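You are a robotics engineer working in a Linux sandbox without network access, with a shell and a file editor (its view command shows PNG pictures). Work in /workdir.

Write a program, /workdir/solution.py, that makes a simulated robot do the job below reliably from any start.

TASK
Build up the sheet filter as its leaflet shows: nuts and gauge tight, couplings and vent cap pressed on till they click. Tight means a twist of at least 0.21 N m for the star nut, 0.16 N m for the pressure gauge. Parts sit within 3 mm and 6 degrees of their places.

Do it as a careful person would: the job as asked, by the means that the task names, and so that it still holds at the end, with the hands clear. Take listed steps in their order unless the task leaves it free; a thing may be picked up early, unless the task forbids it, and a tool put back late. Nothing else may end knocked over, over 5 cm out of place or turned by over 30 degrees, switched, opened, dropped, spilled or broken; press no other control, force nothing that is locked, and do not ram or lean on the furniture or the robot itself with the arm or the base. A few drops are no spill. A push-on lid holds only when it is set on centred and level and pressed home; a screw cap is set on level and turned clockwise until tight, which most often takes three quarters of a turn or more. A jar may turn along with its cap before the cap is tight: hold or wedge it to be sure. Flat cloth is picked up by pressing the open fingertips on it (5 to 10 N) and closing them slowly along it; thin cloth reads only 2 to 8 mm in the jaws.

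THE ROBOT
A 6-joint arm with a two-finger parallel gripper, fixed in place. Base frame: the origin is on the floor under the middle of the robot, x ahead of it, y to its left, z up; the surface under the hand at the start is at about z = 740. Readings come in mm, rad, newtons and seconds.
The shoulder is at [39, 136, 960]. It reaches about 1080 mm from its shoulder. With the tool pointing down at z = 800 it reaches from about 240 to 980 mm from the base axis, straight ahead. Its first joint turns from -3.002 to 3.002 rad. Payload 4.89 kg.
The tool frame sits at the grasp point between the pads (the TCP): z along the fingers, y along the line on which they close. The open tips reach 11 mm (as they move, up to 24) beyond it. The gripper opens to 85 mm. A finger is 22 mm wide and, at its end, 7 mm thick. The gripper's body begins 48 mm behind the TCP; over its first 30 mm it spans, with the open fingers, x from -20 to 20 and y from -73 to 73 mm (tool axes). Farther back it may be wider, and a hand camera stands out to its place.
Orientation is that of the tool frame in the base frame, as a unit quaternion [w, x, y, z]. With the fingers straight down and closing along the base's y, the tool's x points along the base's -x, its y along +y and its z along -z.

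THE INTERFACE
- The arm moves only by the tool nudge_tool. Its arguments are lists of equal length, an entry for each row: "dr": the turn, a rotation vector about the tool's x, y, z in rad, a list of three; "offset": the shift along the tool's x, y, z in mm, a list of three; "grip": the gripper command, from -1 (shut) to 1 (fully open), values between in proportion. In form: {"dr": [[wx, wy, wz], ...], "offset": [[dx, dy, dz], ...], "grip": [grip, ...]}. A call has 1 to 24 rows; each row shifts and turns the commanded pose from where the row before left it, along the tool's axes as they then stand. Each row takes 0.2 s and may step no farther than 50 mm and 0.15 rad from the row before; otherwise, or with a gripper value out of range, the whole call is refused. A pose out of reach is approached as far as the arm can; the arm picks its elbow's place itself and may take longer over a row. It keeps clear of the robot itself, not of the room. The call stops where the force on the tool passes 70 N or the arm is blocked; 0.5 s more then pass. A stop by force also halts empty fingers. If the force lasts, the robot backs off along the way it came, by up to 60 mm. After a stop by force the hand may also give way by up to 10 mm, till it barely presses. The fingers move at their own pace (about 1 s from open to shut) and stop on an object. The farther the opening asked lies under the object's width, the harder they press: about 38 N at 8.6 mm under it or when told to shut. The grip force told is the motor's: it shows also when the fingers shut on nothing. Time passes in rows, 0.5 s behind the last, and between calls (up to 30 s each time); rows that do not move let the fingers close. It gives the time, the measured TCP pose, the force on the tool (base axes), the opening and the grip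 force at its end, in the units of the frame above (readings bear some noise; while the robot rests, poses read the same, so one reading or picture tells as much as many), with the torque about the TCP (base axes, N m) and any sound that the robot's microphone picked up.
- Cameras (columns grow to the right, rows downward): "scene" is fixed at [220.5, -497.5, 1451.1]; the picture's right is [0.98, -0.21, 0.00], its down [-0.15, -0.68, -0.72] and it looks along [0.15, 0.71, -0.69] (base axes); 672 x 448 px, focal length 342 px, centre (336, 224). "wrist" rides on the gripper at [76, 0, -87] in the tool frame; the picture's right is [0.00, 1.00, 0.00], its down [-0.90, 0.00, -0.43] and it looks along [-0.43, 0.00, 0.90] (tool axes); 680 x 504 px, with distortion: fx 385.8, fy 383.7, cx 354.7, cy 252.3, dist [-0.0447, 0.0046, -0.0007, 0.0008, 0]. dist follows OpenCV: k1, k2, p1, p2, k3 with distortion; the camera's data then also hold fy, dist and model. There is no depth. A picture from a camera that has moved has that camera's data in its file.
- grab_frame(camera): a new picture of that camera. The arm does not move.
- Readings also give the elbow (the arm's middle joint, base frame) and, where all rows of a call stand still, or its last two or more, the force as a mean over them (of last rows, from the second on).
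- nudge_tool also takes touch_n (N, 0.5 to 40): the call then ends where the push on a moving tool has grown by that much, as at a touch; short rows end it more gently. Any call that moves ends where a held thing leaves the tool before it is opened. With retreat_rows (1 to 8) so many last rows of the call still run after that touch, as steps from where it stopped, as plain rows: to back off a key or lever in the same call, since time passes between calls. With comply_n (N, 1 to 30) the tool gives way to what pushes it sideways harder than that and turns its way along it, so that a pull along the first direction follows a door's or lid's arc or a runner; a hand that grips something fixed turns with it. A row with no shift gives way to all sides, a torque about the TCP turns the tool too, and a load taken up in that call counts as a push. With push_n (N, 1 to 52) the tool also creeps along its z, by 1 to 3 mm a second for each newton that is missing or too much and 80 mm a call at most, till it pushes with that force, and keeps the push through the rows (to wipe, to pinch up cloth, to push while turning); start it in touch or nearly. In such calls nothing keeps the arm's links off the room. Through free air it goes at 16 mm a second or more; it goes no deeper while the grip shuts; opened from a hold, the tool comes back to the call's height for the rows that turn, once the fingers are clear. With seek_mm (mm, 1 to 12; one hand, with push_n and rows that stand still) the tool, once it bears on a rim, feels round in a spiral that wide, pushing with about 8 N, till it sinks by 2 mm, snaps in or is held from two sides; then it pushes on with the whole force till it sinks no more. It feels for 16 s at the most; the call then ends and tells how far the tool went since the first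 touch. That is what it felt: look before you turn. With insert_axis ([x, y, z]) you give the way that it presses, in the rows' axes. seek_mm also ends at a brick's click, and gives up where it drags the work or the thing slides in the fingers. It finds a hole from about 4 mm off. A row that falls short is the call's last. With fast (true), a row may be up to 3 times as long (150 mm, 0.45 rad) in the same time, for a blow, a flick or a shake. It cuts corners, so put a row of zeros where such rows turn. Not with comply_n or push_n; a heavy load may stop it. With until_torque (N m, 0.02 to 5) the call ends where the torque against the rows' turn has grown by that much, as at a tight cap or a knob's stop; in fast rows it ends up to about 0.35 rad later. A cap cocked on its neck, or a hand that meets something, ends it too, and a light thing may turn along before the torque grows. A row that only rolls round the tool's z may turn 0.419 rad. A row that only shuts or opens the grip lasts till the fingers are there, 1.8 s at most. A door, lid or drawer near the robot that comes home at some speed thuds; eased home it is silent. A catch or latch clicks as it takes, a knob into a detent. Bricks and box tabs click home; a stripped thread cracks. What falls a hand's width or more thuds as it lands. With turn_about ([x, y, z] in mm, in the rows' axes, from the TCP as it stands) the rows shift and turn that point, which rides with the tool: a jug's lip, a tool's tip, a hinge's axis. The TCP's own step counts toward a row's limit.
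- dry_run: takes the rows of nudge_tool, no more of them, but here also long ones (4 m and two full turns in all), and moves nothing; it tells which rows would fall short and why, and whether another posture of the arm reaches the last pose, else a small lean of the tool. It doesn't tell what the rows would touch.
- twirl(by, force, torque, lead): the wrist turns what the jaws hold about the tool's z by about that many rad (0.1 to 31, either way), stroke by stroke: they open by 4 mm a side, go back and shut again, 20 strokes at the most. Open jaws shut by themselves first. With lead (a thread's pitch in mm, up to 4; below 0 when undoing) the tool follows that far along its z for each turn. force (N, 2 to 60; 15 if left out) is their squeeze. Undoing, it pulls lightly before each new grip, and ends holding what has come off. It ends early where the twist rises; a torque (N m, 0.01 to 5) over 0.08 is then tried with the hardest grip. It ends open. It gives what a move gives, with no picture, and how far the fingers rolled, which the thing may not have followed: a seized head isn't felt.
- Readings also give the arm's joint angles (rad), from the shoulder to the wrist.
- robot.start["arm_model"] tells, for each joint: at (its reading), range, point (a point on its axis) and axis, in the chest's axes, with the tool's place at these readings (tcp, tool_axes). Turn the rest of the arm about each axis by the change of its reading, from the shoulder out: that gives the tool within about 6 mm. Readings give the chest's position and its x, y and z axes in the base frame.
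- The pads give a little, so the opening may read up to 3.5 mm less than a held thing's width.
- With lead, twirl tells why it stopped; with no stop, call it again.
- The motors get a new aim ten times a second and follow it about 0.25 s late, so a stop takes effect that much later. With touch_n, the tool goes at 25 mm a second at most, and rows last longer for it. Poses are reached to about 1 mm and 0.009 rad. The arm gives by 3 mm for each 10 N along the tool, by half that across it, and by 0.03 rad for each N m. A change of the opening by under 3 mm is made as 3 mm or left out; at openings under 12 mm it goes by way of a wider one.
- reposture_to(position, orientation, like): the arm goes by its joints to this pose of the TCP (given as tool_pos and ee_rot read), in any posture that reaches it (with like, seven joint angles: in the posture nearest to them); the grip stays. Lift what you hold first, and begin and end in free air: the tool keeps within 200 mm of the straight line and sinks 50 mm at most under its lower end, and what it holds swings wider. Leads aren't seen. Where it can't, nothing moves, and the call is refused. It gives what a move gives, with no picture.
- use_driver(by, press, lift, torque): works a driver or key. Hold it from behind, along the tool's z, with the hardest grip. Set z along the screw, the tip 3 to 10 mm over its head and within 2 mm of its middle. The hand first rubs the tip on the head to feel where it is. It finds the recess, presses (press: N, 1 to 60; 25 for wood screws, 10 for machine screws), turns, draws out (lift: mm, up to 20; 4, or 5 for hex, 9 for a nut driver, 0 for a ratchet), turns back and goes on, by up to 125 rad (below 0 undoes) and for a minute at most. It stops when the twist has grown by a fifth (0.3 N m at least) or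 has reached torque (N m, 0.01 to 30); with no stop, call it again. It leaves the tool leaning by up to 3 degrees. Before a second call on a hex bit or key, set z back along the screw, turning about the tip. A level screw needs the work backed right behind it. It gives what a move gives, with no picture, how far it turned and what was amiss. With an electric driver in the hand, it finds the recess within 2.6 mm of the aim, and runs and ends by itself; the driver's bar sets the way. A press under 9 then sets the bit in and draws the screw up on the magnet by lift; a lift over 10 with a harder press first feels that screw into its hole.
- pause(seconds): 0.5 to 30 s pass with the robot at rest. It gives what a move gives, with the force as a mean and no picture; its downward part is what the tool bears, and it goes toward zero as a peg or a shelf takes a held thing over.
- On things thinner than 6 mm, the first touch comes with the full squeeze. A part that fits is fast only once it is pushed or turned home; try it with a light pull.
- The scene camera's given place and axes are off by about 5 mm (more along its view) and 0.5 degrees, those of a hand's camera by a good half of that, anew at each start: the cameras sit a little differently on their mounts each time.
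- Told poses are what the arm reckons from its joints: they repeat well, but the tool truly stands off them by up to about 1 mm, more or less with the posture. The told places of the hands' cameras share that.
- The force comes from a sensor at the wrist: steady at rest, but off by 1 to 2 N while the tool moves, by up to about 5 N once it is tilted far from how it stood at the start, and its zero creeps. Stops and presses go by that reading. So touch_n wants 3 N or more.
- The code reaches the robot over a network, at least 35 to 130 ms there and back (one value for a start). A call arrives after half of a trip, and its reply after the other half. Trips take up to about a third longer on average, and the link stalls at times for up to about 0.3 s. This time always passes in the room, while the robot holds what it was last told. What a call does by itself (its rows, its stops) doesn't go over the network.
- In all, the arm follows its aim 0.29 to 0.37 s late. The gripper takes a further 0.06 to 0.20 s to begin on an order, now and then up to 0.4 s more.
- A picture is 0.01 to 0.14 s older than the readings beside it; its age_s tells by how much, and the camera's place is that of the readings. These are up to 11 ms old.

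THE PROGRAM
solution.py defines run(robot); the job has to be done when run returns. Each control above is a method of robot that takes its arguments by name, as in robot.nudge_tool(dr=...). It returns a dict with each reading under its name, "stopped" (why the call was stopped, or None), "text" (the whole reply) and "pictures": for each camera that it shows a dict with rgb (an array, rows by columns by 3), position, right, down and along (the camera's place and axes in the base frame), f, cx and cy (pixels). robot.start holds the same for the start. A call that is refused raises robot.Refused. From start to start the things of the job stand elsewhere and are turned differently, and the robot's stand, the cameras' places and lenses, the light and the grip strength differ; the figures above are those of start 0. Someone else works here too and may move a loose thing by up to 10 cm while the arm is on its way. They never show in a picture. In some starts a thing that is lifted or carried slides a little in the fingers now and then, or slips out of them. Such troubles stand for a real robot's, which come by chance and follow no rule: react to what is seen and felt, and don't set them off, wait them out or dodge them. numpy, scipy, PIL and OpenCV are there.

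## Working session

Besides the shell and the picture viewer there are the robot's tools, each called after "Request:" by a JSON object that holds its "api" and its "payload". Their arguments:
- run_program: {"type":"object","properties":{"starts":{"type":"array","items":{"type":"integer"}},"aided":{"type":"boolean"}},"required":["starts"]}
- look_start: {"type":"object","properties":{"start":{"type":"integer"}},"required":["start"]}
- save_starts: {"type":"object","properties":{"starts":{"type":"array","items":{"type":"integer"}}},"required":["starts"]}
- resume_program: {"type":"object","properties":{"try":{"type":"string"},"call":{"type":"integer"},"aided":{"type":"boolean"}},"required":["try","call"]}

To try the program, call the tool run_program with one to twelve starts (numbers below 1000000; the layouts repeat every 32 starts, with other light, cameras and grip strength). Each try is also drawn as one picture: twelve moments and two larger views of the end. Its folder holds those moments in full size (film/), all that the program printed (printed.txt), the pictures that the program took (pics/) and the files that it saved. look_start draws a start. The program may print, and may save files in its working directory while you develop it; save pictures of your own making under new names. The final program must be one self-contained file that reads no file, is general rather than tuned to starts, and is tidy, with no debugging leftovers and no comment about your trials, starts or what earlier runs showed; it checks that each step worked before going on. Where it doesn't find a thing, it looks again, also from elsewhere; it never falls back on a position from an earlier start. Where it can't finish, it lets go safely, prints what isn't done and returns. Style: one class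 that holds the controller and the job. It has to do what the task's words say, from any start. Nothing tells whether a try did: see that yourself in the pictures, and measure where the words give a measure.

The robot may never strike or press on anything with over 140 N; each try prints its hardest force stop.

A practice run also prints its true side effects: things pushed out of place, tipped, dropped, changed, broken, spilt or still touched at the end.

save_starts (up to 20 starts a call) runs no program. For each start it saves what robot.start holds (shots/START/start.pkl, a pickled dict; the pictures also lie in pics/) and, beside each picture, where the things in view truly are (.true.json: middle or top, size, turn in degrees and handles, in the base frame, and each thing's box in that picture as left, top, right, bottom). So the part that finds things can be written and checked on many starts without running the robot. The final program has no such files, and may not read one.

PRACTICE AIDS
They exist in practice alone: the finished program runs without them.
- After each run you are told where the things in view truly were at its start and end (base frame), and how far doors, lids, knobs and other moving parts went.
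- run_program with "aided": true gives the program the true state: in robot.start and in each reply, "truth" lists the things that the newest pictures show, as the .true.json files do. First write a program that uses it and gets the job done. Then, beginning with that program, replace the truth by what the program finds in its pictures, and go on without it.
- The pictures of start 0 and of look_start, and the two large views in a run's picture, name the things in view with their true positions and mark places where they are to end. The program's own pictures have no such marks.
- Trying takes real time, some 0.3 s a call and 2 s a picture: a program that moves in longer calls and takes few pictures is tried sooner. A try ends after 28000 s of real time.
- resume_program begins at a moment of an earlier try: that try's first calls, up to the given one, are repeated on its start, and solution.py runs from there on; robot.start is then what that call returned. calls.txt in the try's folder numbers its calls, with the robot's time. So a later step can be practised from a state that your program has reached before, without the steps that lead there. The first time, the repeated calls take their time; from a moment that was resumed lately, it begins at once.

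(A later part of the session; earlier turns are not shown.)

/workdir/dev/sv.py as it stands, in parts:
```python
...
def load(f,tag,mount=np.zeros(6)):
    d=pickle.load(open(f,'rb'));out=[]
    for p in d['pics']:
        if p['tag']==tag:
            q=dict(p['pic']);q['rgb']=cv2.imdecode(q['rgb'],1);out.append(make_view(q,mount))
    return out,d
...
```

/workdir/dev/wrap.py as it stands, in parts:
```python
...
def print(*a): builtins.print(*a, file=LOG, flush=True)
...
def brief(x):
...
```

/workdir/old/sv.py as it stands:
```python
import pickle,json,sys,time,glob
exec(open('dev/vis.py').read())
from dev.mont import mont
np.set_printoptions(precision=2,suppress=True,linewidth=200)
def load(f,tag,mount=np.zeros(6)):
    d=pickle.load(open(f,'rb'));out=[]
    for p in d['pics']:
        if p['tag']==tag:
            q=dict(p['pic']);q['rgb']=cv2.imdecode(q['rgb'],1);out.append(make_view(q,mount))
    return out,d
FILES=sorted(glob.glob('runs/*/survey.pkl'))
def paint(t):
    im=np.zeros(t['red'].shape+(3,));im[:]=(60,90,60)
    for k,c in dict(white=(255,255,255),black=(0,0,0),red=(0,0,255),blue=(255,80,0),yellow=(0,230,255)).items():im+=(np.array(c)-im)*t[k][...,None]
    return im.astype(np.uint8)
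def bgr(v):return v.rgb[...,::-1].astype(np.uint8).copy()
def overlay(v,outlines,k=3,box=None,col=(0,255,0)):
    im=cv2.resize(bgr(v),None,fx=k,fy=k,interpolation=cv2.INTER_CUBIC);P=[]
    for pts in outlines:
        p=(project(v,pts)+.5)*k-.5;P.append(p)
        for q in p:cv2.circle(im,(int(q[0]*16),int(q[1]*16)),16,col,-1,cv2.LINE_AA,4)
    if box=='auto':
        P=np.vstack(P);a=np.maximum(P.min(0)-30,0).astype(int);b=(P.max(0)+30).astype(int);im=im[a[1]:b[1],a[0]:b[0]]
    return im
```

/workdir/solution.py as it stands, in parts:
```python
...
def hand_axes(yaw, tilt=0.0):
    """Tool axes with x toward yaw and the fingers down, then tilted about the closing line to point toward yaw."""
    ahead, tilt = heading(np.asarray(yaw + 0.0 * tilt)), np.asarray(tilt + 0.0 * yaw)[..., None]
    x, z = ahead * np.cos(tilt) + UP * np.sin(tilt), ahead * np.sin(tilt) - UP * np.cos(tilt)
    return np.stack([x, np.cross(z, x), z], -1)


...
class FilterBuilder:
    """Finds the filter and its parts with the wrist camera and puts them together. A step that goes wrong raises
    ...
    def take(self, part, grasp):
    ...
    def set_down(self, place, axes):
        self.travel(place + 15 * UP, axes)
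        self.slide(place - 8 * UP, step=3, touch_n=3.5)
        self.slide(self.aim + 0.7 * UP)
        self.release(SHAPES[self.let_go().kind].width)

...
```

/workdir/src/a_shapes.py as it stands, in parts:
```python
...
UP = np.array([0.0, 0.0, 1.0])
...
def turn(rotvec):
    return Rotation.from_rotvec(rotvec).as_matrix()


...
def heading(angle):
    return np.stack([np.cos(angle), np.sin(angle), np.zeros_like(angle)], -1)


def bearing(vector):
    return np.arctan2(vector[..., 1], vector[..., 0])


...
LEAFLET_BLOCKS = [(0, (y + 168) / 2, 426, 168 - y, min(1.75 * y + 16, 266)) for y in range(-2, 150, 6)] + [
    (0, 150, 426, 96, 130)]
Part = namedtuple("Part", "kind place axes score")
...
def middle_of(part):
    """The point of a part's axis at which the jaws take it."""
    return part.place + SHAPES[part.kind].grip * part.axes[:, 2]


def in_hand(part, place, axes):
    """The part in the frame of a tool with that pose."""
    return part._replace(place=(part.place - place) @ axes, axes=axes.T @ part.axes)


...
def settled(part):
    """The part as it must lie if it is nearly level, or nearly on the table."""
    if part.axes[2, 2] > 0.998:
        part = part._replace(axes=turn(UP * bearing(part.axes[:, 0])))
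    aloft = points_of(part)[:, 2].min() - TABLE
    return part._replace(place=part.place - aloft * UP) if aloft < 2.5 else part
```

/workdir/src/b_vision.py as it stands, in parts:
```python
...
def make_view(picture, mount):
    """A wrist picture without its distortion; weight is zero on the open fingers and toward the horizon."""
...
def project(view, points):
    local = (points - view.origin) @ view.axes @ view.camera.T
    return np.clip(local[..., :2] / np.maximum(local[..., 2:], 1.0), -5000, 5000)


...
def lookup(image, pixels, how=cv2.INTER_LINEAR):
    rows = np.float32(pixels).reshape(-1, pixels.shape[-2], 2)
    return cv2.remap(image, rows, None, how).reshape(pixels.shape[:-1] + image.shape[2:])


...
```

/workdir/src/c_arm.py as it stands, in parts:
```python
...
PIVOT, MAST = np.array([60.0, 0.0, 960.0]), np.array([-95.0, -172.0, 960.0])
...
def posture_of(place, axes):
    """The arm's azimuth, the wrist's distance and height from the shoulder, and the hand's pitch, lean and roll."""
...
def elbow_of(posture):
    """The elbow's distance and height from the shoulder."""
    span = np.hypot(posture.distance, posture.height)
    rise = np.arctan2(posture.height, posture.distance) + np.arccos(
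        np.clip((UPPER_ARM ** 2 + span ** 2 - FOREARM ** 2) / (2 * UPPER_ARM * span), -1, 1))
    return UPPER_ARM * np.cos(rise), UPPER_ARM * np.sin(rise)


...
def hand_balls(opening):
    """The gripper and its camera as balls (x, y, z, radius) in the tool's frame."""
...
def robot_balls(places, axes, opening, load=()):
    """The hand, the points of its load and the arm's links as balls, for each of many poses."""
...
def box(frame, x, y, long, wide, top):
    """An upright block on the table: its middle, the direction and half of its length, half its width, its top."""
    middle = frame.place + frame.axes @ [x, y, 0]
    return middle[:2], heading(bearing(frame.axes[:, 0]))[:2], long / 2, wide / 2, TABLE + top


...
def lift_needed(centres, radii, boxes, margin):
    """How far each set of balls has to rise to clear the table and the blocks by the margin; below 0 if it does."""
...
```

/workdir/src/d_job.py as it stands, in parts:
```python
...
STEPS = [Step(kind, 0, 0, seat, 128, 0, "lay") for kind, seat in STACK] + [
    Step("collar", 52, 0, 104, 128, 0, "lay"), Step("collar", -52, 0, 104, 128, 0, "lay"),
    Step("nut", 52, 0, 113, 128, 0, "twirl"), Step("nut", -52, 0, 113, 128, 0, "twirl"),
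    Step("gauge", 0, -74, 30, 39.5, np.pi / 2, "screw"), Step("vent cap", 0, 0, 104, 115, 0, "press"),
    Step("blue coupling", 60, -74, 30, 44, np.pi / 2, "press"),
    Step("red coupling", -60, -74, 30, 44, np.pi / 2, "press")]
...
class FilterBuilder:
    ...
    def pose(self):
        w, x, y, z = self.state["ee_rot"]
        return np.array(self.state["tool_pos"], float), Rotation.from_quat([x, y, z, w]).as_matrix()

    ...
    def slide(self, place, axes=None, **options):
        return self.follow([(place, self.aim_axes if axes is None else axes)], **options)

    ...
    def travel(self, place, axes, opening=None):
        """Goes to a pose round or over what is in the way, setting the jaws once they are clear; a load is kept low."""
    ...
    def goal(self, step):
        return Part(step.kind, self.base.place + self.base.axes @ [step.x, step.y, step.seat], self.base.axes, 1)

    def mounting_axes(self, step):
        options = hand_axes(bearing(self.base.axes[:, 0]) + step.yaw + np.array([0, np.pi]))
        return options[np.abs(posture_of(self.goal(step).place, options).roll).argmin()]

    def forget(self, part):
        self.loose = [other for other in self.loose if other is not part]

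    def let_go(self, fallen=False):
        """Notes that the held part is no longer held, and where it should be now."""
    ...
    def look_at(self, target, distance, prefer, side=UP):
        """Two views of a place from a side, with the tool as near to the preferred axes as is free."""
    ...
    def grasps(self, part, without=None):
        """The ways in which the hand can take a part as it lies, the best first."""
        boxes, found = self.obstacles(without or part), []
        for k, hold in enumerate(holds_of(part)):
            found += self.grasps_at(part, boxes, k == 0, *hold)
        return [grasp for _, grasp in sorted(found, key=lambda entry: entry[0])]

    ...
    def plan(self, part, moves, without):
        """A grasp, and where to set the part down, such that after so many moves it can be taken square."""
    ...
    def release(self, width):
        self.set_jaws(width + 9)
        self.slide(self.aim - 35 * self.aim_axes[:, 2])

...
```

```bash
cd /workdir && cp old/solution_034.py solution.py; for s in 61 93; do echo == $s; grep -E "TRAVEL|blocked|heard: (thud|knock)|^[a-z]" runs/037_start$s/log.txt | cut -c1-300; done; grep -v "^      #" runs/037_start61/log.txt | cut -c1-200 | grep -E "take\(|set_down|shove" | sed -E 's/ cpu=.*//' | cut -c1-190; for s in 65 67 68 73 74 76 77; do echo == $s; grep -E "TRAVEL|blocked|^[a-z]" runs/037_start$s/log.txt | cut -c1-200; done
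```

```text
== 61
== 93
gauge: the jaws did not close on the gauge
  take(<sheet [ 419.6 -702.6  752.1] z[  0   0 100] yaw45 s0.97> <G [ 419.6 -702.6  771.6] z[   0    0 -100] o65 d5.5 p0 sq1>) #45-49 pic22-22 t=115
  take(<blue plate [ 684.6 -437.4  740. ] z[  0   0 100] yaw-170 s1.00> <G [ 684.6 -437.4  763.6] z[   0    0 -100] o65 d9.5 p0 sq1>) #60-64 pic25-25 t=150
  take(<sheet [ 303.6 -586.6  751.6] z[  0   0 100] yaw45 s0.96> <G [ 260.4 -629.8  770.1] z[ 24  24 -94] o65 d7.0 p20 sq0>) #75-79 pic28-28 t=185
  set_down([ 661.5 -453.8  758.5] M) #79-85 pic28-28 t=197
  take(<sheet [ 646.3 -395.5  740. ] z[  0   0 100] yaw-75 sinf> <G [ 646.3 -395.5  761.9] z[   0    0 -100] o65 d3.2 p0 sq1>) #90-96 pic30-30 t=218
  take(<red plate [ 798.3 -480.8  740. ] z[  0   0 100] yaw-125 s0.96> <G [ 798.3 -480.8  763.6] z[   0    0 -100] o65 d9.5 p0 sq1>) #107-112 pic33-33 t=251
  take(<sheet [ 477.7 -760.3  752.2] z[  0   0 100] yaw-135 s0.96> <G [ 477.7 -760.3  771.8] z[   0    0 -100] o65 d5.5 p0 sq1>) #123-128 pic36-36 t=283
  take(<blue plate [ 768.7 -663.8  740. ] z[  0   0 100] yaw-9 s1.00> <G [ 743.  -659.9  764.4] z[ 34  -5 -94] o65 d8.7 p-20 sq0>) #138-142 pic39-39 t=314
  set_down([ 718.7 -444.3  764.4] M) #142-147 pic39-39 t=323
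  take(<blue plate [ 743.9 -444.6  740. ] z[  0   0 100] yaw180 sinf> <G [ 743.9 -444.6  763.6] z[   0    0 -100] o65 d9.5 p0 sq1>) #152-156 pic41-41 t=338
  take(<sheet [ 361.4 -644.5  751.8] z[  0   0 100] yaw45 s0.94> <G [ 361.4 -644.5  771.4] z[   0    0 -100] o65 d5.5 p0 sq1>) #167-171 pic44-44 t=372
  take(<cover [ 589.7 -295.3  740. ] z[  0   0 100] yaw44 s1.00> <G [ 589.7 -295.3  764.6] z[   0    0 -100] o65 d10.5 p0 sq1>) #183-187 pic47-47 t=403
  take(<collar [ 741.7 -186.3  740. ] z[  0   0 100] yaw30 s0.64> <G [ 741.7 -186.3  765.9] z[   0    0 -100] o32 d8.0 p0 sq1>) #199-204 pic50-50 t=440
  take(<collar [ 559.2 -136.1  740. ] z[  0   0 100] yaw30 s0.60> <G [ 550.8 -131.2  766.9] z[ 56 -32 -77] o32 d4.9 p-40 sq0>) #217-222 pic53-53 t=514
  set_down([ 640.7 -138.9  766.9] M) #222-227 pic53-53 t=523
  take(<collar [ 646.6 -147.5  740. ] z[  0   0 100] yaw30 sinf> <G [ 646.6 -147.5  765.9] z[   0    0 -100] o32 d8.0 p0 sq1>) #232-237 pic55-55 t=543
  take(<nut [ 475.2 -421.3  740. ] z[  0   0 100] yaw70 s0.55> <G [ 473.2 -426.9  770.3] z[ 12  32 -94] o42 d9.7 p20 sq0>) #249-254 pic58-58 t=584
  set_down([ 498.7 -400.6  770.3] M) #254-259 pic58-58 t=592
  take(<nut [ 497.1 -394.3  740. ] z[  0   0 100] yaw40 sinf> <G [ 498.1 -400.1  770.3] z[ -6  34 -94] o42 d9.7 p20 sq0>) #264-268 pic60-60 t=610
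  set_down([ 498.7 -400.6  770.3] M) #268-273 pic60-60 t=616
  take(<nut [ 496.6 -395.9  740. ] z[  0   0 100] yaw40 sinf> <G [ 496.6 -395.9  781.4] z[   0    0 -100] o42 d2.9 p0 sq1>) #278-283 pic62-62 t=634
  take(<nut [ 687.8 -297.3  740. ] z[  0   0 100] yaw60 s0.53> <G [ 687.8 -297.3  771.3] z[   0    0 -100] o42 d11.0 p0 sq1>) #301-305 pic65-65 t=847
  take(<gauge [ 159.3 -718.4  740. ] z[  0   0 100] yaw30 s0.73> <G [ 159.3 -718.4  780.6] z[   0    0 -100] o48 d11.0 p0 sq1>) #323-327 pic68-68 t=1060
  take(<vent cap [ 265.4 -785.3  740. ] z[  0   0 100] yaw30 s0.64> <G [ 265.4 -785.3  770.5] z[   0    0 -100] o29 d11.0 p0 sq1>) #459-463 pic71-71 t=1284
  take(<blue coupling [ 625.7 -863.   750.3] z[-87  50   0] yaw-120 s0.45> <G [ 581.2 -834.2  770.1] z[ 43 -41 -81] o20 d3.6 p55 sq0>) #479-486 pic74-74 t=1330
  set_down([ 319.2 -742.2  792.9] M) #486-491 pic74-74 t=1340
  take(<blue coupling [ 300.4 -743.8  740. ] z[  0   0 100] yaw30 sinf> <G [ 300.4 -743.8  769.8] z[   0    0 -100] o34 d11.0 p0 sq1>) #497-501 pic76-76 t=1364
  take(<red coupling [ 236.6 -643.2  750.3] z[-77 -64   0] yaw-50 s0.48> <G [ 215.8 -660.7  766.9] z[ 49  41 -77] o34 d6.5 p-50 sq0>) #518-522 pic79-79 t=1416
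  set_down([ 265.8 -687.7  767.1] M) #522-528 pic79-79 t=1428
  take(<red coupling [ 250.  -692.7  740. ] z[  0   0 100] yaw30 sinf> <G [ 250.  -692.7  769.8] z[   0    0 -100] o34 d11.0 p0 sq1>) #534-538 pic81-81 t=1455
== 65
blue plate: the blue plate slipped out of the fingers
blue plate: the fingers met something on their way to the blue plate
blue plate: the fingers met something on their way to the blue plate
== 67
== 68
== 73
blue plate: the fingers met something on their way to the blue plate
== 74
== 76
== 77
```

```bash
cd /workdir && ls runs/037_start61/film; cat runs/037_start61/film/$(ls runs/037_start61/film | grep json | head -1) 2>/dev/null | head -c 600; ls runs/037_start61/pics | head -5; python - <<'EOF'
import json,glob
f=sorted(glob.glob('/workdir/runs/037_start61/pics/*.json'))[3];print(f,json.load(open(f)))
EOF
```

```text
00_0s.png
01_39s.png
02_70s.png
03_145s.png
04_213s.png
05_271s.png
06_392s.png
07_506s.png
08_767s.png
09_1148s.png
10_1274s.png
11_1484s.png
000_scene.json
000_scene.png
000_wrist.json
000_wrist.png
003_wrist.json
/workdir/runs/037_start61/pics/006_wrist.json {'position': [253.2, -416.6, 1162.1], 'right': [0.9061, 0.4231, 0.0011], 'down': [0.3815, -0.8181, 0.4303], 'along': [0.183, -0.3895, -0.9027], 'f': 385.8, 'cx': 354.7, 'cy': 252.3, 'fy': 383.7, 'dist': [-0.0447, 0.0046, -0.0007, 0.0008, 0], 'model': 'radial', 'age_s': 0.045}
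```

```bash
cd /workdir && export OMP_NUM_THREADS=1 && python - <<'EOF'
import cv2,glob,numpy as np
for s in (61,93):
    fs=sorted(glob.glob(f'runs/037_start{s}/film/*.png'));ims=[cv2.imread(f,0).astype(np.float32) for f in fs]
    print(s,ims[0].shape)
    h,w=ims[0].shape;k=w/672
    for name,(x0,y0,x1,y1) in (('low',(290,255,345,315)),('mid',(295,180,340,240))):
        x0,y0,x1,y1=(int(v*k) for v in (x0,y0,x1,y1))
        out=[]
        for f,im in zip(fs,ims):
            r=cv2.matchTemplate(im[y0-10:y1+10,x0-10:x1+10],ims[0][y0:y1,x0:x1],cv2.TM_CCOEFF_NORMED);j,i=np.unravel_index(r.argmax(),r.shape)
            out.append(f"{f.split('_')[-1][:-4]}:{i-10},{j-10}({r.max():.2f})")
        print(name,' '.join(out))
EOF
cat > dev/t.py <<'EOF'
from dev.pl import *
from builtins import print
for s in (61,93):
    c=pickle.load(open(f'runs/037_start{s}/cal.pkl','rb'));print(s,brief(Part(*c['leaflet'])),np.degrees(bearing(c['leaflet'][2][:,0])))
EOF
python -m dev.t
```

```text
61 (400, 640)
low 0s:0,0(1.00) 39s:0,0(0.96) 70s:0,0(0.96) 145s:0,0(0.96) 213s:0,0(0.39) 271s:0,0(0.31) 392s:0,0(0.27) 506s:0,0(0.27) 767s:0,0(0.28) 1148s:0,0(0.29) 1274s:-7,-8(0.24) 1484s:-2,0(0.13)
mid 0s:0,0(1.00) 39s:0,0(0.96) 70s:0,0(0.96) 145s:0,0(0.89) 213s:0,0(0.78) 271s:7,6(0.54) 392s:0,0(0.50) 506s:0,0(0.52) 767s:0,0(0.55) 1148s:0,0(0.54) 1274s:0,0(0.53) 1484s:0,0(0.57)
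93 (400, 640)
low 0s:0,0(1.00) 42s:0,0(0.93) 85s:0,0(0.93) 168s:0,0(0.42) 232s:6,7(0.16) 333s:0,0(0.45) 412s:0,0(0.48) 603s:0,0(0.49) 914s:0,0(0.44) 1153s:0,0(0.43) 1347s:0,0(0.43) 1569s:-2,-2(0.42)
mid 0s:0,0(1.00) 42s:0,0(0.92) 85s:1,10(0.41) 168s:0,0(0.32) 232s:0,0(0.71) 333s:-10,10(0.26) 412s:0,0(0.87) 603s:0,0(0.71) 914s:10,-10(0.13) 1153s:0,0(0.51) 1347s:0,0(0.56) 1569s:-3,-1(0.70)
61 <leaflet [ 351.6 -462.2  740. ] z[  0   0 100] yaw45 s0.69> 45.016008327127615
93 <leaflet [ 355.4 -455.4  740. ] z[  0   0 100] yaw44 s0.65> 43.94194378947416
```

```bash
cd /workdir && export OMP_NUM_THREADS=1 && python - <<'EOF'
import cv2,glob,numpy as np
fs=sorted(glob.glob('runs/037_start61/film/*.png'))
t=[]
for f in fs:
    im=cv2.resize(cv2.imread(f)[90:310,240:380],None,fx=1.5,fy=1.5,interpolation=cv2.INTER_CUBIC)
    cv2.putText(im,f.split('_')[-1][:-4],(2,14),0,.5,(0,255,255),1)
    for x in (40,80,120): cv2.line(im,(x,300),(x,330),(0,0,255),1)
    cv2.line(im,(0,290),(30,290),(0,0,255),1)
    t.append(im)
cv2.imwrite('dev/o.png',np.vstack([np.hstack(t[:6]),np.hstack(t[6:])]))
EOF
```

```text
(no output)
```

View /workdir/dev/o.png

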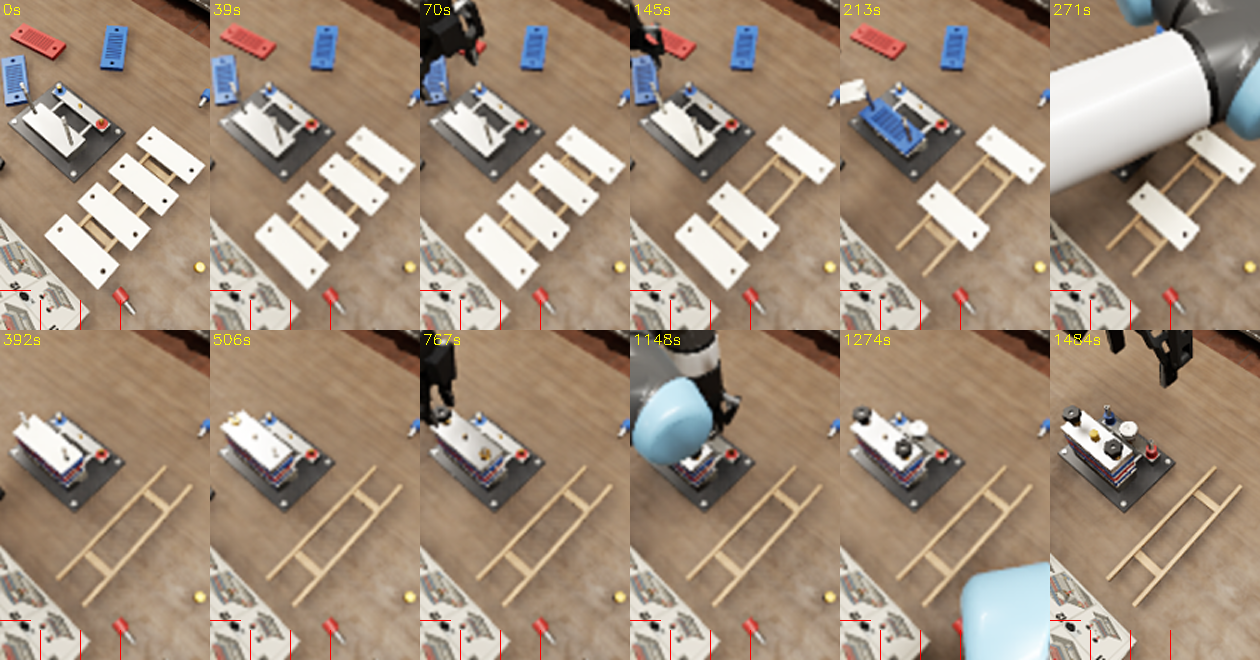

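```bash
cd /workdir && export OMP_NUM_THREADS=1 OPENBLAS_NUM_THREADS=1 && sed -n '/vent cap/,$p' runs/037_start61/log.txt | sed -n '/take(<vent/,$p' | cut -c1-210 | grep -v -E "measure_hold|put_on|feel_top|make_fast|push_n" | head -32; cat > dev/cl.py <<'EOF'
from dev.pl import *
from builtins import print
def clearance(b,poses):
    L=b.leaflet;P_=np.array([p for p,_ in poses]);A_=np.array([a for _,a in poses]);q=posture_of(P_,A_);out,up=elbow_of(q);ah=heading(q.azimuth);le=np.cross(UP,ah)
    el=PIVOT+out[:,None]*ah+up[:,None]*UP;wr=PIVOT+q.distance[:,None]*ah+q.height[:,None]*UP;res={}
    for nm,a,c,r in (('upper',PIVOT+138*le,el+138*le,54),('fore',el,wr,np.interp(np.linspace(0,1,40),[0,.2,.3,.8,1],[58,51,42,42,59])),('elb',el,el+138*le,60),('wr',wr,wr+134*le,55)):
        pts=(np.linspace(a,c,40).transpose(1,0,2)-L.place)@L.axes
        t=np.clip(((pts[...,1]-4)*146+pts[...,2]*265)/(146**2+265**2),0,1)
        d=np.sqrt((pts[...,1]-4-146*t)**2+(pts[...,2]-265*t)**2+np.maximum(abs(pts[...,0])-210,0)**2)-r
        res[nm]=d.min(1)
    c,r=robot_balls(P_,A_,20);n=len(hand_balls(20));res['hand']=-lift_needed(c[:,:n],r[:n],[box(L,*s) for s in LEAFLET_BLOCKS],0)
    return res
def show(b,name):
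    r=clearance(b,b.robot.log);print(name,len(b.robot.log),{k:(round(float(v.min())),int(v.argmin())) for k,v in r.items()},'span',np.hypot(*posture_of(np.array([p for p,_ in b.robot.log]),np.array([a for _,a in b.robot.log]))[1:3]).max().round());b.robot.log=[]
if __name__=='__main__':
  b=mk('037_start61',29,14);b.loose=[];b.snap=lambda:None
  b.travel(b.goal(STEPS[13]).place+80*UP,b.mounting_axes(STEPS[13]),0);b.robot.log=[]
  for step,p in ((STEPS[14],P('blue coupling',[625.7,-863,750.3],[-87,50,0],0)),(STEPS[15],P('red coupling',[236.6,-643.2,750.3],[-77,-64,0],0))):
    b.loose=[p]
    while True:
        g=b.grasps(p);b.look_at(middle_of(p),120,g[0].axes);show(b,'look')
        g,rest=next(filter(None,(b.plan(p,m,p) for m in range(3))));print(brief(g),brief(rest))
        b.travel(g.place-30*g.axes[:,2],g.axes,g.opening);show(b,'approach');b.slide(g.place,step=5);show(b,'grasp')
        b.held=in_hand(p,*b.pose());b.forget(p)
        if rest is None:
            b.travel(b.goal(step).place+60*UP,b.mounting_axes(step));show(b,'carry');b.held=None;b.fitted.append(b.goal(step));break
        b.travel(rest[0]+15*UP,rest[1]);show(b,'carry');b.slide(rest[0]);p=settled(b.let_go());b.loose=[p];b.release(21);show(b,'down')
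EOF
python -m dev.cl
```

```text
  take(<vent cap [ 265.4 -785.3  740. ] z[  0   0 100] yaw30 s0.64> <G [ 265.4 -785.3  770.5] z[   0    0 -100] o29 d11.0 p0 sq1>) #459-463 pic71-71 t=1284 cpu=0.1 ->  w=15.9
      #467 nudge_tool {'touch_n': 6} p=[ 534.  -534.7  875.9] F=[-1.8 -0.2  0.7] w=15.9 gf=44.1 stopped in row 5: the force on the tool changed by as much as was aske 
      #473 nudge_tool {'touch_n': 4} p=[ 534.1 -534.6  887. ] F=[-0.3 -0.7  0.3] w=0.0 gf=53.7 stopped in row 7: the force on the tool changed by as much as was aske 
  do_step(vent cap) #455-475 pic69-72 t=1310 cpu=2.7 ->  
  inspect(<blue coupling [ 625.3 -861.8  750.3] z[-87  50   0] yaw-120 s0.45> 120 M [0. 0. 1.]) #475-479 pic72-74 t=1317 cpu=1.1 -> <blue coupling [ 625.7 -863.   750.3] z[-87  50   0] yaw-120 s0.45> 
      #483 nudge_tool {'touch_n': 6} p=[ 580.9 -833.5  769.9] F=[-0.4 -0.5 -2.9] w=20.0 gf=0.0  
      #484 nudge_tool {'touch_n': 3.5} p=[ 580.8 -833.5  768.3] F=[ 0.1 -0.9 -1.7] w=20.0 gf=0.0 stopped in row 3: the force on the tool changed by as much as was aske 
  take(<blue coupling [ 625.7 -863.   750.3] z[-87  50   0] yaw-120 s0.45> <G [ 581.2 -834.2  770.1] z[ 43 -41 -81] o20 d3.6 p55 sq0>) #479-486 pic74-74 t=1330 cpu=0.1 ->  w=11.1
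      #488 nudge_tool {'touch_n': 3.5} p=[ 318.9 -741.6  792.8] F=[ 1.1 -0.9  0.7] w=11.1 gf=63.1 stopped in row 8: the force on the tool changed by as much as was aske 
  set_down([ 319.2 -742.2  792.9] M) #486-491 pic74-74 t=1340 cpu=0.1 ->  
  inspect(<blue coupling [ 301.9 -741.6  740.4] z[  0   0 100] yaw-160 sinf> 120 M [0. 0. 1.]) #491-497 pic74-76 t=1353 cpu=1.3 -> <blue coupling [ 300.4 -743.8  740. ] z[  0   0 100] yaw30 sinf> 
      #500 nudge_tool {'touch_n': 6} p=[ 300.3 -744.   769.9] F=[-0.5  0.2 -1. ] w=34.0 gf=0.1  
  take(<blue coupling [ 300.4 -743.8  740. ] z[  0   0 100] yaw30 sinf> <G [ 300.4 -743.8  769.8] z[   0    0 -100] o34 d11.0 p0 sq1>) #497-501 pic76-76 t=1364 cpu=0.1 ->  w=20.5
      #505 nudge_tool {'touch_n': 6} p=[ 629.1 -543.8  807.5] F=[ 0.  -1.3 -1.9] w=20.5 gf=63.6 stopped in row 6: the force on the tool changed by as much as was aske 
      #511 nudge_tool {'touch_n': 4} p=[ 629.7 -544.5  843.8] F=[-0.6 -1.   0.6] w=0.0 gf=48.4 stopped in row 7: the force on the tool changed by as much as was aske 
  do_step(blue coupling) #475-514 pic72-77 t=1392 cpu=7.0 ->  
  inspect(<red coupling [ 235.4 -644.   750.3] z[-77 -64   0] yaw-50 s0.48> 120 M [0. 0. 1.]) #514-518 pic77-79 t=1402 cpu=1.4 -> <red coupling [ 236.6 -643.2  750.3] z[-77 -64   0] yaw-50 s0.48> 
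      #521 nudge_tool {'touch_n': 6} p=[ 215.7 -661.2  766.9] F=[-2.2 -1.9 -1.9] w=34.3 gf=0.0  
  take(<red coupling [ 236.6 -643.2  750.3] z[-77 -64   0] yaw-50 s0.48> <G [ 215.8 -660.7  766.9] z[ 49  41 -77] o34 d6.5 p-50 sq0>) #518-522 pic79-79 t=1416 cpu=0.1 ->  w=21.3
      #525 nudge_tool {'touch_n': 3.5} p=[ 265.6 -687.6  766.9] F=[ 1.7 -0.1  0.2] w=21.3 gf=61.1 stopped in row 8: the force on the tool changed by as much as was aske 
  set_down([ 265.8 -687.7  767.1] M) #522-528 pic79-79 t=1428 cpu=0.1 ->  
  inspect(<red coupling [ 249.9 -692.2  740.2] z[  0   0 100] yaw-135 sinf> 120 M [0. 0. 1.]) #528-534 pic79-81 t=1442 cpu=1.6 -> <red coupling [ 250.  -692.7  740. ] z[  0   0 100] yaw30 sinf> 
      #537 nudge_tool {'touch_n': 6} p=[ 250.7 -692.3  770.1] F=[-0.8  0.  -0.2] w=33.5 gf=0.0  
  take(<red coupling [ 250.  -692.7  740. ] z[  0   0 100] yaw30 sinf> <G [ 250.  -692.7  769.8] z[   0    0 -100] o34 d11.0 p0 sq1>) #534-538 pic81-81 t=1455 cpu=0.1 ->  w=20.5
      #542 nudge_tool {'touch_n': 6} p=[ 543.9 -628.2  808.3] F=[ 0.2 -1.7 -1.4] w=20.5 gf=63.7 stopped in row 6: the force on the tool changed by as much as was aske 
      #548 nudge_tool {'touch_n': 4} p=[ 544.  -629.3  845.7] F=[ 0.1 -0.5  0.2] w=0.0 gf=45.6 stopped in row 6: the force on the tool changed by as much as was aske 
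  do_step(red coupling) #514-551 pic77-82 t=1481 cpu=12.1 ->  
The filter is built up.
END clock 1484.4 calls 553 pics 82 cpu 173
look 20 {'upper': (26, 19), 'fore': (42, 19), 'elb': (40, 19), 'wr': (202, 0), 'hand': (98, 13)} span 795.0
<G [ 581.2 -834.3  770.1] z[ 43 -41 -81] o20 d3.6 p55 sq0> [[ 318.9 -742.1  792.9] M]
approach 8 {'upper': (34, 1), 'fore': (38, 7), 'elb': (49, 1), 'wr': (158, 7), 'hand': (25, 7)} span 795.0
grasp 6 {'upper': (13, 5), 'fore': (15, 5), 'elb': (27, 5), 'wr': (159, 0), 'hand': (1, 5)} span 753.0
carry 16 {'upper': (24, 0), 'fore': (26, 0), 'elb': (39, 0), 'wr': (173, 0), 'hand': (22, 0)} span 788.0
down 3 {'upper': (6, 2), 'fore': (19, 2), 'elb': (18, 2), 'wr': (225, 0), 'hand': (30, 0)} span 792.0
look 23 {'upper': (18, 0), 'fore': (33, 0), 'elb': (31, 0), 'wr': (28, 22), 'hand': (64, 7)} span 800.0
<G [ 298.9 -741.3  769.8] z[   0    0 -100] o34 d11.0 p0 sq1> None
approach 14 {'upper': (132, 13), 'fore': (66, 0), 'elb': (172, 13), 'wr': (43, 0), 'hand': (35, 13)} span 677.0
grasp 7 {'upper': (123, 6), 'fore': (56, 6), 'elb': (158, 6), 'wr': (97, 6), 'hand': (5, 6)} span 672.0
carry 24 {'upper': (96, 11), 'fore': (67, 0), 'elb': (123, 12), 'wr': (105, 0), 'hand': (23, 0)} span 730.0
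look 28 {'upper': (142, 7), 'fore': (81, 18), 'elb': (177, 6), 'wr': (69, 21), 'hand': (76, 6)} span 698.0
<G [ 215.8 -660.5  766.9] z[ 49  41 -77] o34 d6.5 p-50 sq0> [[ 265.4 -687.6  767.1] M]
approach 6 {'upper': (135, 5), 'fore': (113, 0), 'elb': (168, 5), 'wr': (119, 0), 'hand': (24, 5)} span 683.0
grasp 7 {'upper': (133, 6), 'fore': (95, 6), 'elb': (166, 6), 'wr': (104, 6), 'hand': (1, 6)} span 677.0
carry 25 {'upper': (115, 24), 'fore': (55, 24), 'elb': (146, 24), 'wr': (89, 24), 'hand': (18, 24)} span 690.0
down 3 {'upper': (108, 0), 'fore': (49, 0), 'elb': (138, 0), 'wr': (82, 0), 'hand': (3, 0)} span 643.0
look 11 {'upper': (131, 0), 'fore': (77, 3), 'elb': (166, 0), 'wr': (85, 3), 'hand': (59, 0)} span 671.0
<G [ 249.4 -691.9  769.8] z[   0    0 -100] o34 d11.0 p0 sq1> None
approach 15 {'upper': (140, 0), 'fore': (39, 14), 'elb': (179, 0), 'wr': (50, 14), 'hand': (35, 14)} span 671.0
grasp 7 {'upper': (152, 6), 'fore': (23, 6), 'elb': (203, 6), 'wr': (39, 6), 'hand': (5, 6)} span 610.0
carry 18 {'upper': (138, 16), 'fore': (33, 0), 'elb': (171, 16), 'wr': (46, 0), 'hand': (23, 0)} span 691.0
```

```bash
cd /workdir && export OMP_NUM_THREADS=1 OPENBLAS_NUM_THREADS=1 && sed -n 1,30p dev/sv.py | cut -c1-220; cat > dev/t.py <<'EOF'
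from dev.cl import *
L=Part('l', np.array([351.4, -461.9, 740.]), turn(UP*np.pi/4), 1)
cols=[]
for s in (61,93):
    c=pickle.load(open(f'runs/037_start{s}/cal.pkl','rb'));fs=sorted(glob.glob(f'runs/037_start{s}/pics/*_wrist.json'));t=[]
    for f in fs[-16:]:
        p=json.load(open(f));p['rgb']=cv2.imread(f[:-4]+'png')[...,::-1].copy();v=make_view(p,c['mount'])
        xs,ys=np.meshgrid(np.arange(-250,250),np.arange(-15,35));pts=L.place+np.dstack([xs,ys,0*xs+2])@L.axes.T
        im=lookup(np.float32(v.soft**2-4),project(v,pts)).clip(0,255).astype(np.uint8)[...,::-1].copy()
        im[15,::6]=(0,0,255);im[-1]=0;cv2.putText(im,f.split('/')[-1][:3],(2,12),0,.4,(0,255,255),1);t.append(im)
    cols.append(np.vstack(t))
cv2.imwrite('dev/o.png',np.hstack(cols))
EOF
python -m dev.t
```

```text
import pickle,json,sys,time,glob,os
for f in sorted(glob.glob('src/[a-z]_*.py')):exec(compile(open(f).read(),f,'exec'))
from dev.mont import mont
np.set_printoptions(precision=2,suppress=True,linewidth=200)
def load(f,tag,mount=np.zeros(6)):
    d=pickle.load(open(f,'rb'));out=[]
    for p in d['pics']:
        if p['tag']==tag:
            q=dict(p['pic']);q['rgb']=cv2.imdecode(q['rgb'],1);out.append(make_view(q,mount))
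    return out,d
FILES=sorted(glob.glob('runs/*/survey.pkl'))
def paint(t):
    im=np.zeros(t['red'].shape+(3,));im[:]=(60,90,60)
    for k,c in dict(white=(255,255,255),black=(0,0,0),red=(0,0,255),blue=(255,80,0),yellow=(0,230,255)).items():im+=(np.array(c)-im)*t[k][...,None]
    return im.astype(np.uint8)
def bgr(v):return np.clip(v.soft[...,::-1]**2-4,0,255).astype(np.uint8).copy()
def overlay(v,outlines,k=3,box=None,col=(0,255,0)):
    im=cv2.resize(bgr(v),None,fx=k,fy=k,interpolation=cv2.INTER_CUBIC);P=[]
    for pts in outlines:
        p=(project(v,pts)+.5)*k-.5;P.append(p)
        for q in p:cv2.circle(im,(int(q[0]*16),int(q[1]*16)),16,col,-1,cv2.LINE_AA,4)
    if box=='auto':
        P=np.vstack(P);a=np.maximum(P.min(0)-30,0).astype(int);b=(P.max(0)+30).astype(int);im=im[a[1]:b[1],a[0]:b[0]]
    return im
NAME={'sheet':'filter sheet','blue plate':'filter plate','red plate':'filter plate','cover':'pressure cover','collar':'thrust collar','nut':'star nut','gauge':'pressure gauge','vent cap':'vent cap','blue coupling':'hose 
def err(p,truth):
    h=SHAPES[p.kind].height+11*(p.kind=='cover');c=p.place+p.axes[:,2]*h/2
    t=min((t for t in truth if t['name']==NAME[p.kind]),key=lambda t:length(c-t['centre']),default=None)
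    return (np.full(3,999.),None) if t is None else (c-t['centre'],t)
def picfiles(run):return sorted(glob.glob(f'runs/{run}/pics/*_wrist.json'),key=lambda f:int(os.path.basename(f).split('_')[0]))[1:]
```

View /workdir/dev/o.png

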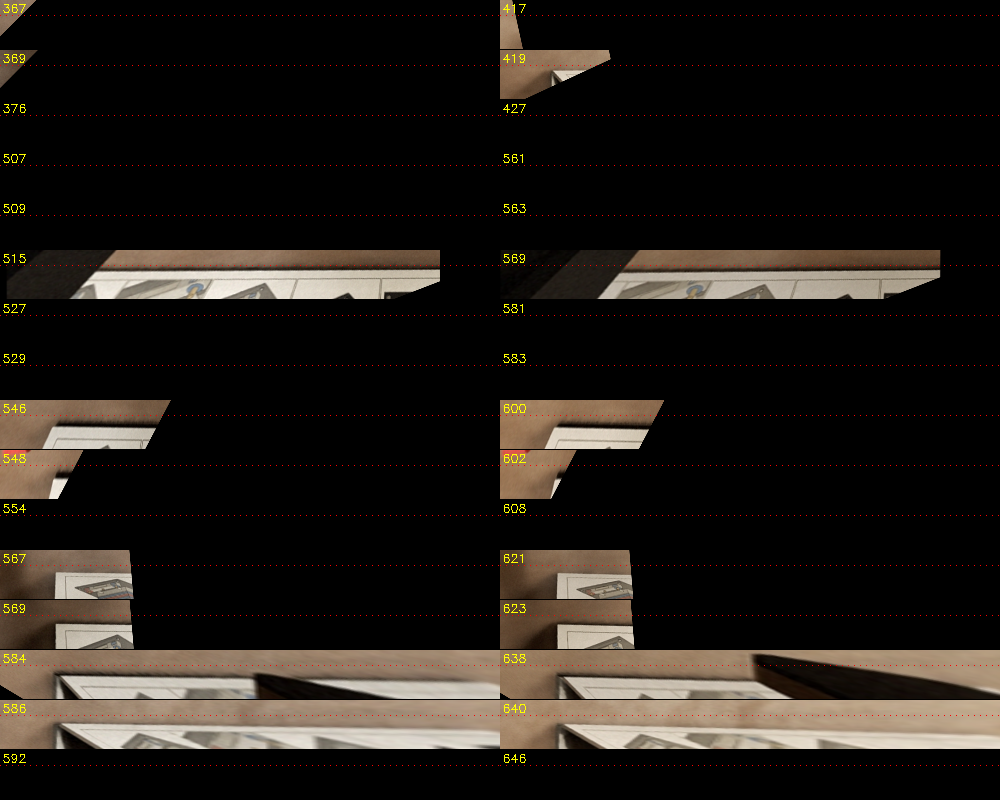

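```bash
cd /workdir && cat src/[a-z]_*.py > solution.py && cat >> solution.py <<'EOF'


import pickle
class Watch:
    def __init__(s, r): s.r, s.start, s.Refused, s.on, s.log, s.tag = r, r.start, r.Refused, False, [], ''
    def grab_frame(s, **k): return s.r.grab_frame(**k)
    def nudge_tool(s, dr, offset, grip, **k):
        n = len(dr) if k or not s.on else 2
        for i in range(0, len(dr), n):
            o = s.r.nudge_tool(dr=dr[i:i+n], offset=offset[i:i+n], grip=grip[i:i+n], **k)
            if s.on:
                t = [t for t in s.r.grab_frame(camera='scene').get('truth', []) if 'leaflet' in t['name']]
                s.log.append((s.tag, o['tool_pos'], o['ee_rot'], t[0] if t else None, o['stopped']))
                pickle.dump(s.log, open('watch.pkl', 'wb'))
        return o
def run(robot):
    w = Watch(robot); b = FilterBuilder(w)
    b.leaflet = Part('l', np.array([351.6, -462.2, 740.]), turn(UP*np.pi/4), 1)
    b.base = Part('base', np.array([533.7, -534.1, 740.]), turn(UP*np.pi/4), 1)
    b.zone = np.array([[-430., -300, 0], [400, 260, 0]])
    b.slide(np.array([*b.aim[:2], max(b.aim[2], 1075.)]))
    b.travel(b.goal(STEPS[13]).place + 90*UP, b.mounting_axes(STEPS[13]), 0)
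    z = np.array([-.866, .5, 0]); x = np.cross(z, UP)
    p = Part('blue coupling', np.array([625.7, -863., 750.3]), np.column_stack([x, np.cross(z, x), z]), 1)
    b.loose = [p]; w.on = True
    g = b.grasps(p)[0]
    w.tag = 'look'; b.look_at(middle_of(p), 120, g.axes)
    w.tag = 'take'; b.take(p, g)
    w.tag = 'down'
    options = [hand_axes(np.radians(y), np.radians(t)) for y in (0, 180) for t in (55, -55)]
    ax = [a for a in options if a[0, 2] < 0 and (a @ b.held.axes)[2, 2] > 0.9][0]
    b.set_down(np.array([319.2, -742.2, 792.9]), ax)
    w.tag = 'look2'; p = settled(b.loose[0]); b.loose = [p]; b.look_at(middle_of(p), 120, b.grasps(p)[0].axes)
EOF
```

```text
(no output)
```

Request:
{"api": "run_program", "payload": {"starts": [29], "aided": true}}

```text
start 29: the program crashed; ended at 38 s after 46 calls; force stops 0; side effects: sf tail blue is still touched; sf leaflet is still touched; picture: runs/038_start29/film.png
truly, at the start (base frame, mm): filter sheet middle [477.0, -760.0, 754.0], turned 45.0 degrees; filter plate middle [768.0, -664.0, 746.0], turned 171.0 degrees; filter sheet middle [419.0, -702.0, 754.0], turned 45.0 degrees; filter plate middle [798.0, -480.0, 746.0], turned 55.0 degrees; filter sheet middle [361.0, -644.0, 754.0], turned 45.0 degrees; filter plate middle [684.0, -437.0, 746.0], turned 10.0 degrees; filter sheet middle [303.0, -586.0, 754.0], turned 45.0 degrees; pressure cover middle [590.0, -295.0, 752.0], turned 44.0 degrees; thrust collar middle [560.0, -136.0, 744.0], turned -124.0 degrees; star nut middle [475.0, -421.0, 750.0], turned -49.0 degrees; star nut middle [688.0, -297.0, 750.0], turned -121.0 degrees; pressure gauge middle [159.0, -718.0, 755.0], turned 92.0 degrees; hose coupling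 middle [218.0, -657.0, 750.0], turned -142.0 degrees; hose coupling middle [606.0, -850.0, 750.0], turned 145.0 degrees; vent cap middle [265.0, -785.0, 749.0], turned 171.0 degrees; filter leaflet middle [288.0, -383.0, 873.0], turned 45.0 degrees
truly, at the end (base frame, mm): filter sheet middle [477.0, -760.0, 754.0], turned 45.0 degrees; filter plate middle [768.0, -664.0, 746.0], turned 171.0 degrees; filter plate middle [798.0, -480.0, 746.0], turned 55.0 degrees; filter sheet middle [361.0, -644.0, 754.0], turned 45.0 degrees; filter plate middle [684.0, -437.0, 746.0], turned 10.0 degrees; filter sheet middle [303.0, -586.0, 754.0], turned 45.0 degrees; pressure cover middle [590.0, -295.0, 752.0], turned 44.0 degrees; star nut middle [688.0, -297.0, 750.0], turned -121.0 degrees; pressure gauge middle [159.0, -718.0, 755.0], turned 92.0 degrees; hose coupling middle [218.0, -657.0, 750.0], turned -142.0 degrees; hose coupling middle [605.0, -852.0, 750.0], turned -125.0 degrees; vent cap middle [265.0, -785.0, 749.0], turned 171.0 degrees; sheet rest middle [390.0, -673.0, 746.0], turned 45.0 degrees
Traceback (most recent call last):
  File "solution.py", line 1445, in run
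    w.tag = 'take'; b.take(p, g)
                    ~~~~~~^^^^^^
  File "solution.py", line 1143, in take
    raise RuntimeError(f"the jaws did not close on the {part.kind}")
RuntimeError: the jaws did not close on the blue coupling
```

```bash
cd /workdir && export OMP_NUM_THREADS=1 OPENBLAS_NUM_THREADS=1 && cp old/solution_034.py solution.py && cat > dev/t.py <<'EOF'
from dev.cl import *
b=mk('037_start61',29,14)
for tag,p,q,t,st in pickle.load(open('runs/038_start29/watch.pkl','rb')):
    A_=Rotation.from_quat([*q[1:],q[0]]).as_matrix();r=clearance(b,[(np.array(p),A_)])
    print(tag,np.round(p).astype(int),{k:round(float(v[0])) for k,v in r.items()},t and (t['centre'],t['yaw'],t['tilt']),(st or '')[:60])
EOF
python -m dev.t | tr -d "'" | cut -c1-170
```

```text
look [ 536 -561  933] {upper: 206, fore: 188, elb: 260, wr: 213, hand: 168} None 
look [ 539 -613  922] {upper: 185, fore: 177, elb: 233, wr: 217, hand: 155} None 
look [ 542 -666  911] {upper: 162, fore: 164, elb: 203, wr: 224, hand: 143} None 
look [ 546 -719  899] {upper: 134, fore: 146, elb: 168, wr: 233, hand: 130} None 
look [ 550 -771  888] {upper: 103, fore: 118, elb: 131, wr: 242, hand: 119} None 
look [ 553 -824  880] {upper: 64, fore: 81, elb: 85, wr: 253, hand: 112} None 
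look [ 555 -850  865] {upper: 35, fore: 51, elb: 52, wr: 254, hand: 98} None 
look [ 569 -825  879] {upper: 58, fore: 75, elb: 78, wr: 255, hand: 112} None 
look [ 611 -801  901] {upper: 60, fore: 80, elb: 80, wr: 282, hand: 133} None 
look [ 640 -801  865] {upper: 26, fore: 43, elb: 41, wr: 285, hand: 97} None 
take [ 640 -801  900] {upper: 34, fore: 52, elb: 50, wr: 302, hand: 133} None 
take [ 625 -805  902] {upper: 52, fore: 71, elb: 71, wr: 283, hand: 134} None 
take [ 596 -813  837] {upper: 51, fore: 60, elb: 71, wr: 215, hand: 69} None 
take [ 568 -821  819] {upper: 54, fore: 52, elb: 74, wr: 169, hand: 50} None 
take [ 568 -822  794] {upper: 42, fore: 38, elb: 60, wr: 158, hand: 25} None 
take [ 572 -824  788] {upper: 36, fore: 33, elb: 53, wr: 159, hand: 19} None 
take [ 573 -825  786] {upper: 33, fore: 31, elb: 50, wr: 159, hand: 16} None 
take [ 581 -834  769] {upper: 14, fore: 15, elb: 27, wr: 162, hand: 0} None 
take [ 581 -834  768] {upper: 13, fore: 14, elb: 26, wr: 161, hand: -1} None stopped in row 3: the force on the tool changed by as much a
take [ 581 -834  768] {upper: 13, fore: 14, elb: 26, wr: 161, hand: -1} None 
take [ 581 -834  768] {upper: 13, fore: 14, elb: 26, wr: 161, hand: -1} None 
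```

```bash
cd /workdir && export OMP_NUM_THREADS=1 && python - <<'EOF'
import cv2,glob,numpy as np
fs=sorted(glob.glob('runs/038_start29/pics/*_scene.png'));ims=[cv2.imread(f) for f in fs]
print(len(fs))
g=[cv2.cvtColor(i,cv2.COLOR_BGR2GRAY).astype(np.float32) for i in ims]
x0,y0,x1,y1=300,270,360,322
for f,im in zip(fs,g):
    (dx,dy),r=cv2.phaseCorrelate(g[0][y0:y1,x0:x1].copy(),im[y0:y1,x0:x1].copy(),cv2.createHanningWindow((x1-x0,y1-y0),cv2.CV_32F))
    print(f[-13:-10],round(dx,2),round(dy,2),round(r,2),end=' | ')
cv2.imwrite('dev/o.png',np.hstack([cv2.resize(ims[k][60:340,200:480],None,fx=2,fy=2,interpolation=cv2.INTER_CUBIC) for k in (0,-1)]))
EOF
```

```text
22
000 0.0 0.0 1.0 | 005 -0.03 -0.08 0.99 | 007 -0.04 -0.03 1.0 | 009 0.01 -0.06 0.99 | 011 0.03 -0.01 0.99 | 013 0.03 0.02 0.99 | 015 -0.03 -0.04 1.0 | 017 -0.0 -0.05 0.98 | 020 0.02 0.04 0.99 | 022 -0.05 0.01 1.0 | 024 -0.03 -0.05 0.99 | 027 0.0 -0.02 0.99 | 029 -0.02 -0.0 1.0 | 031 -0.02 -0.1 1.0 | 033 -0.01 -0.01 1.0 | 035 -0.01 -0.02 1.0 | 037 -0.05 -0.09 0.98 | 039 0.05 0.02 0.99 | 041 0.0 -0.05 1.0 | 043 -0.04 -0.01 0.99 | 045 -0.01 -0.01 0.98 | 047 -0.05 -0.08 0.99 | 
```

View /workdir/dev/o.png

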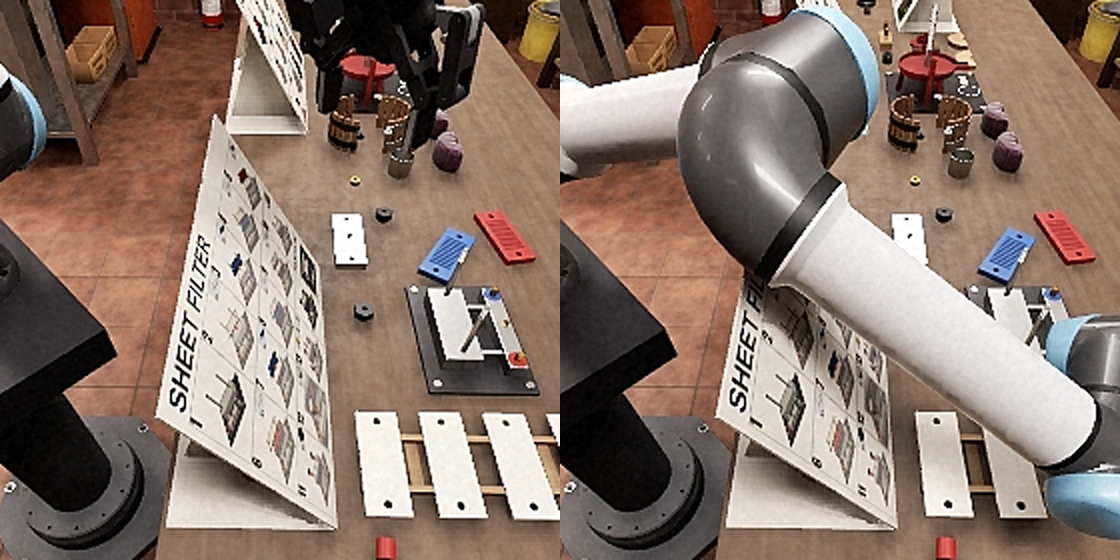

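```bash
cd /workdir && export OMP_NUM_THREADS=1 OPENBLAS_NUM_THREADS=1 && grep -h "take(<.* coupling" runs/03[37]_start*/log.txt runs/0{28,29,30}_start*/log.txt | grep -E " o(20|13) " | cut -c1-220; cat > dev/t.py <<'EOF'
from dev.cl import *
c=pickle.load(open('runs/037_start61/cal.pkl','rb'));t=[]
p=P('blue coupling',[625.7,-863,750.3],[-87,50,0],0)
for n in ('527','529'):
    f=f'runs/037_start61/pics/{n}_wrist.json';q=json.load(open(f));q['rgb']=cv2.imread(f[:-4]+'png')[...,::-1].copy();v=make_view(q,c['mount'])
    a,s=np.meshgrid(np.arange(-5,50,.1),np.arange(-14,14,.1));pts=p.place+a[...,None]*p.axes[:,2]+s[...,None]*np.cross(UP,p.axes[:,2])
    im=lookup(np.float32(v.soft**2-4),project(v,pts),cv2.INTER_CUBIC).clip(0,255).astype(np.uint8)[...,::-1].copy()
    for r,col in ((3.3,(0,255,0)),(5.5,(0,0,255))):
        for k in (-1,1): im[int(140+k*r*10),260:490:6]=col
    t.append(im)
cv2.imwrite('dev/o.png',np.hstack(t))
EOF
python -m dev.t
```

```text
  take(<blue coupling [ 625.7 -863.   750.3] z[-87  50   0] yaw-120 s0.45> <G [ 581.2 -834.2  770.1] z[ 43 -41 -81] o20 d3.6 p55 sq0>) #479-486 pic74-74 t=1330 cpu=0.1 ->  w=11.1
  take(<blue coupling [ 625.2 -863.3  750.3] z[-87  50   0] yaw-120 s0.48> <G [ 580.7 -834.5  770.1] z[ 43 -41 -81] o20 d3.6 p55 sq0>) #530-537 pic101-101 t=1414 cpu=0.1 ->  w=10.8
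  take(<red coupling [607.8 377.9 760. ] z[64 77  0] yaw140 sinf> <G [644.2 425.  774.5] z[-36 -62 -70] o13 d3.7 p-45 sq0>) #1021-1022 RAISED the arm did not get where it was sent: out of reach w=13.1 gf=0.0 F=[-0.7, 0.9
```

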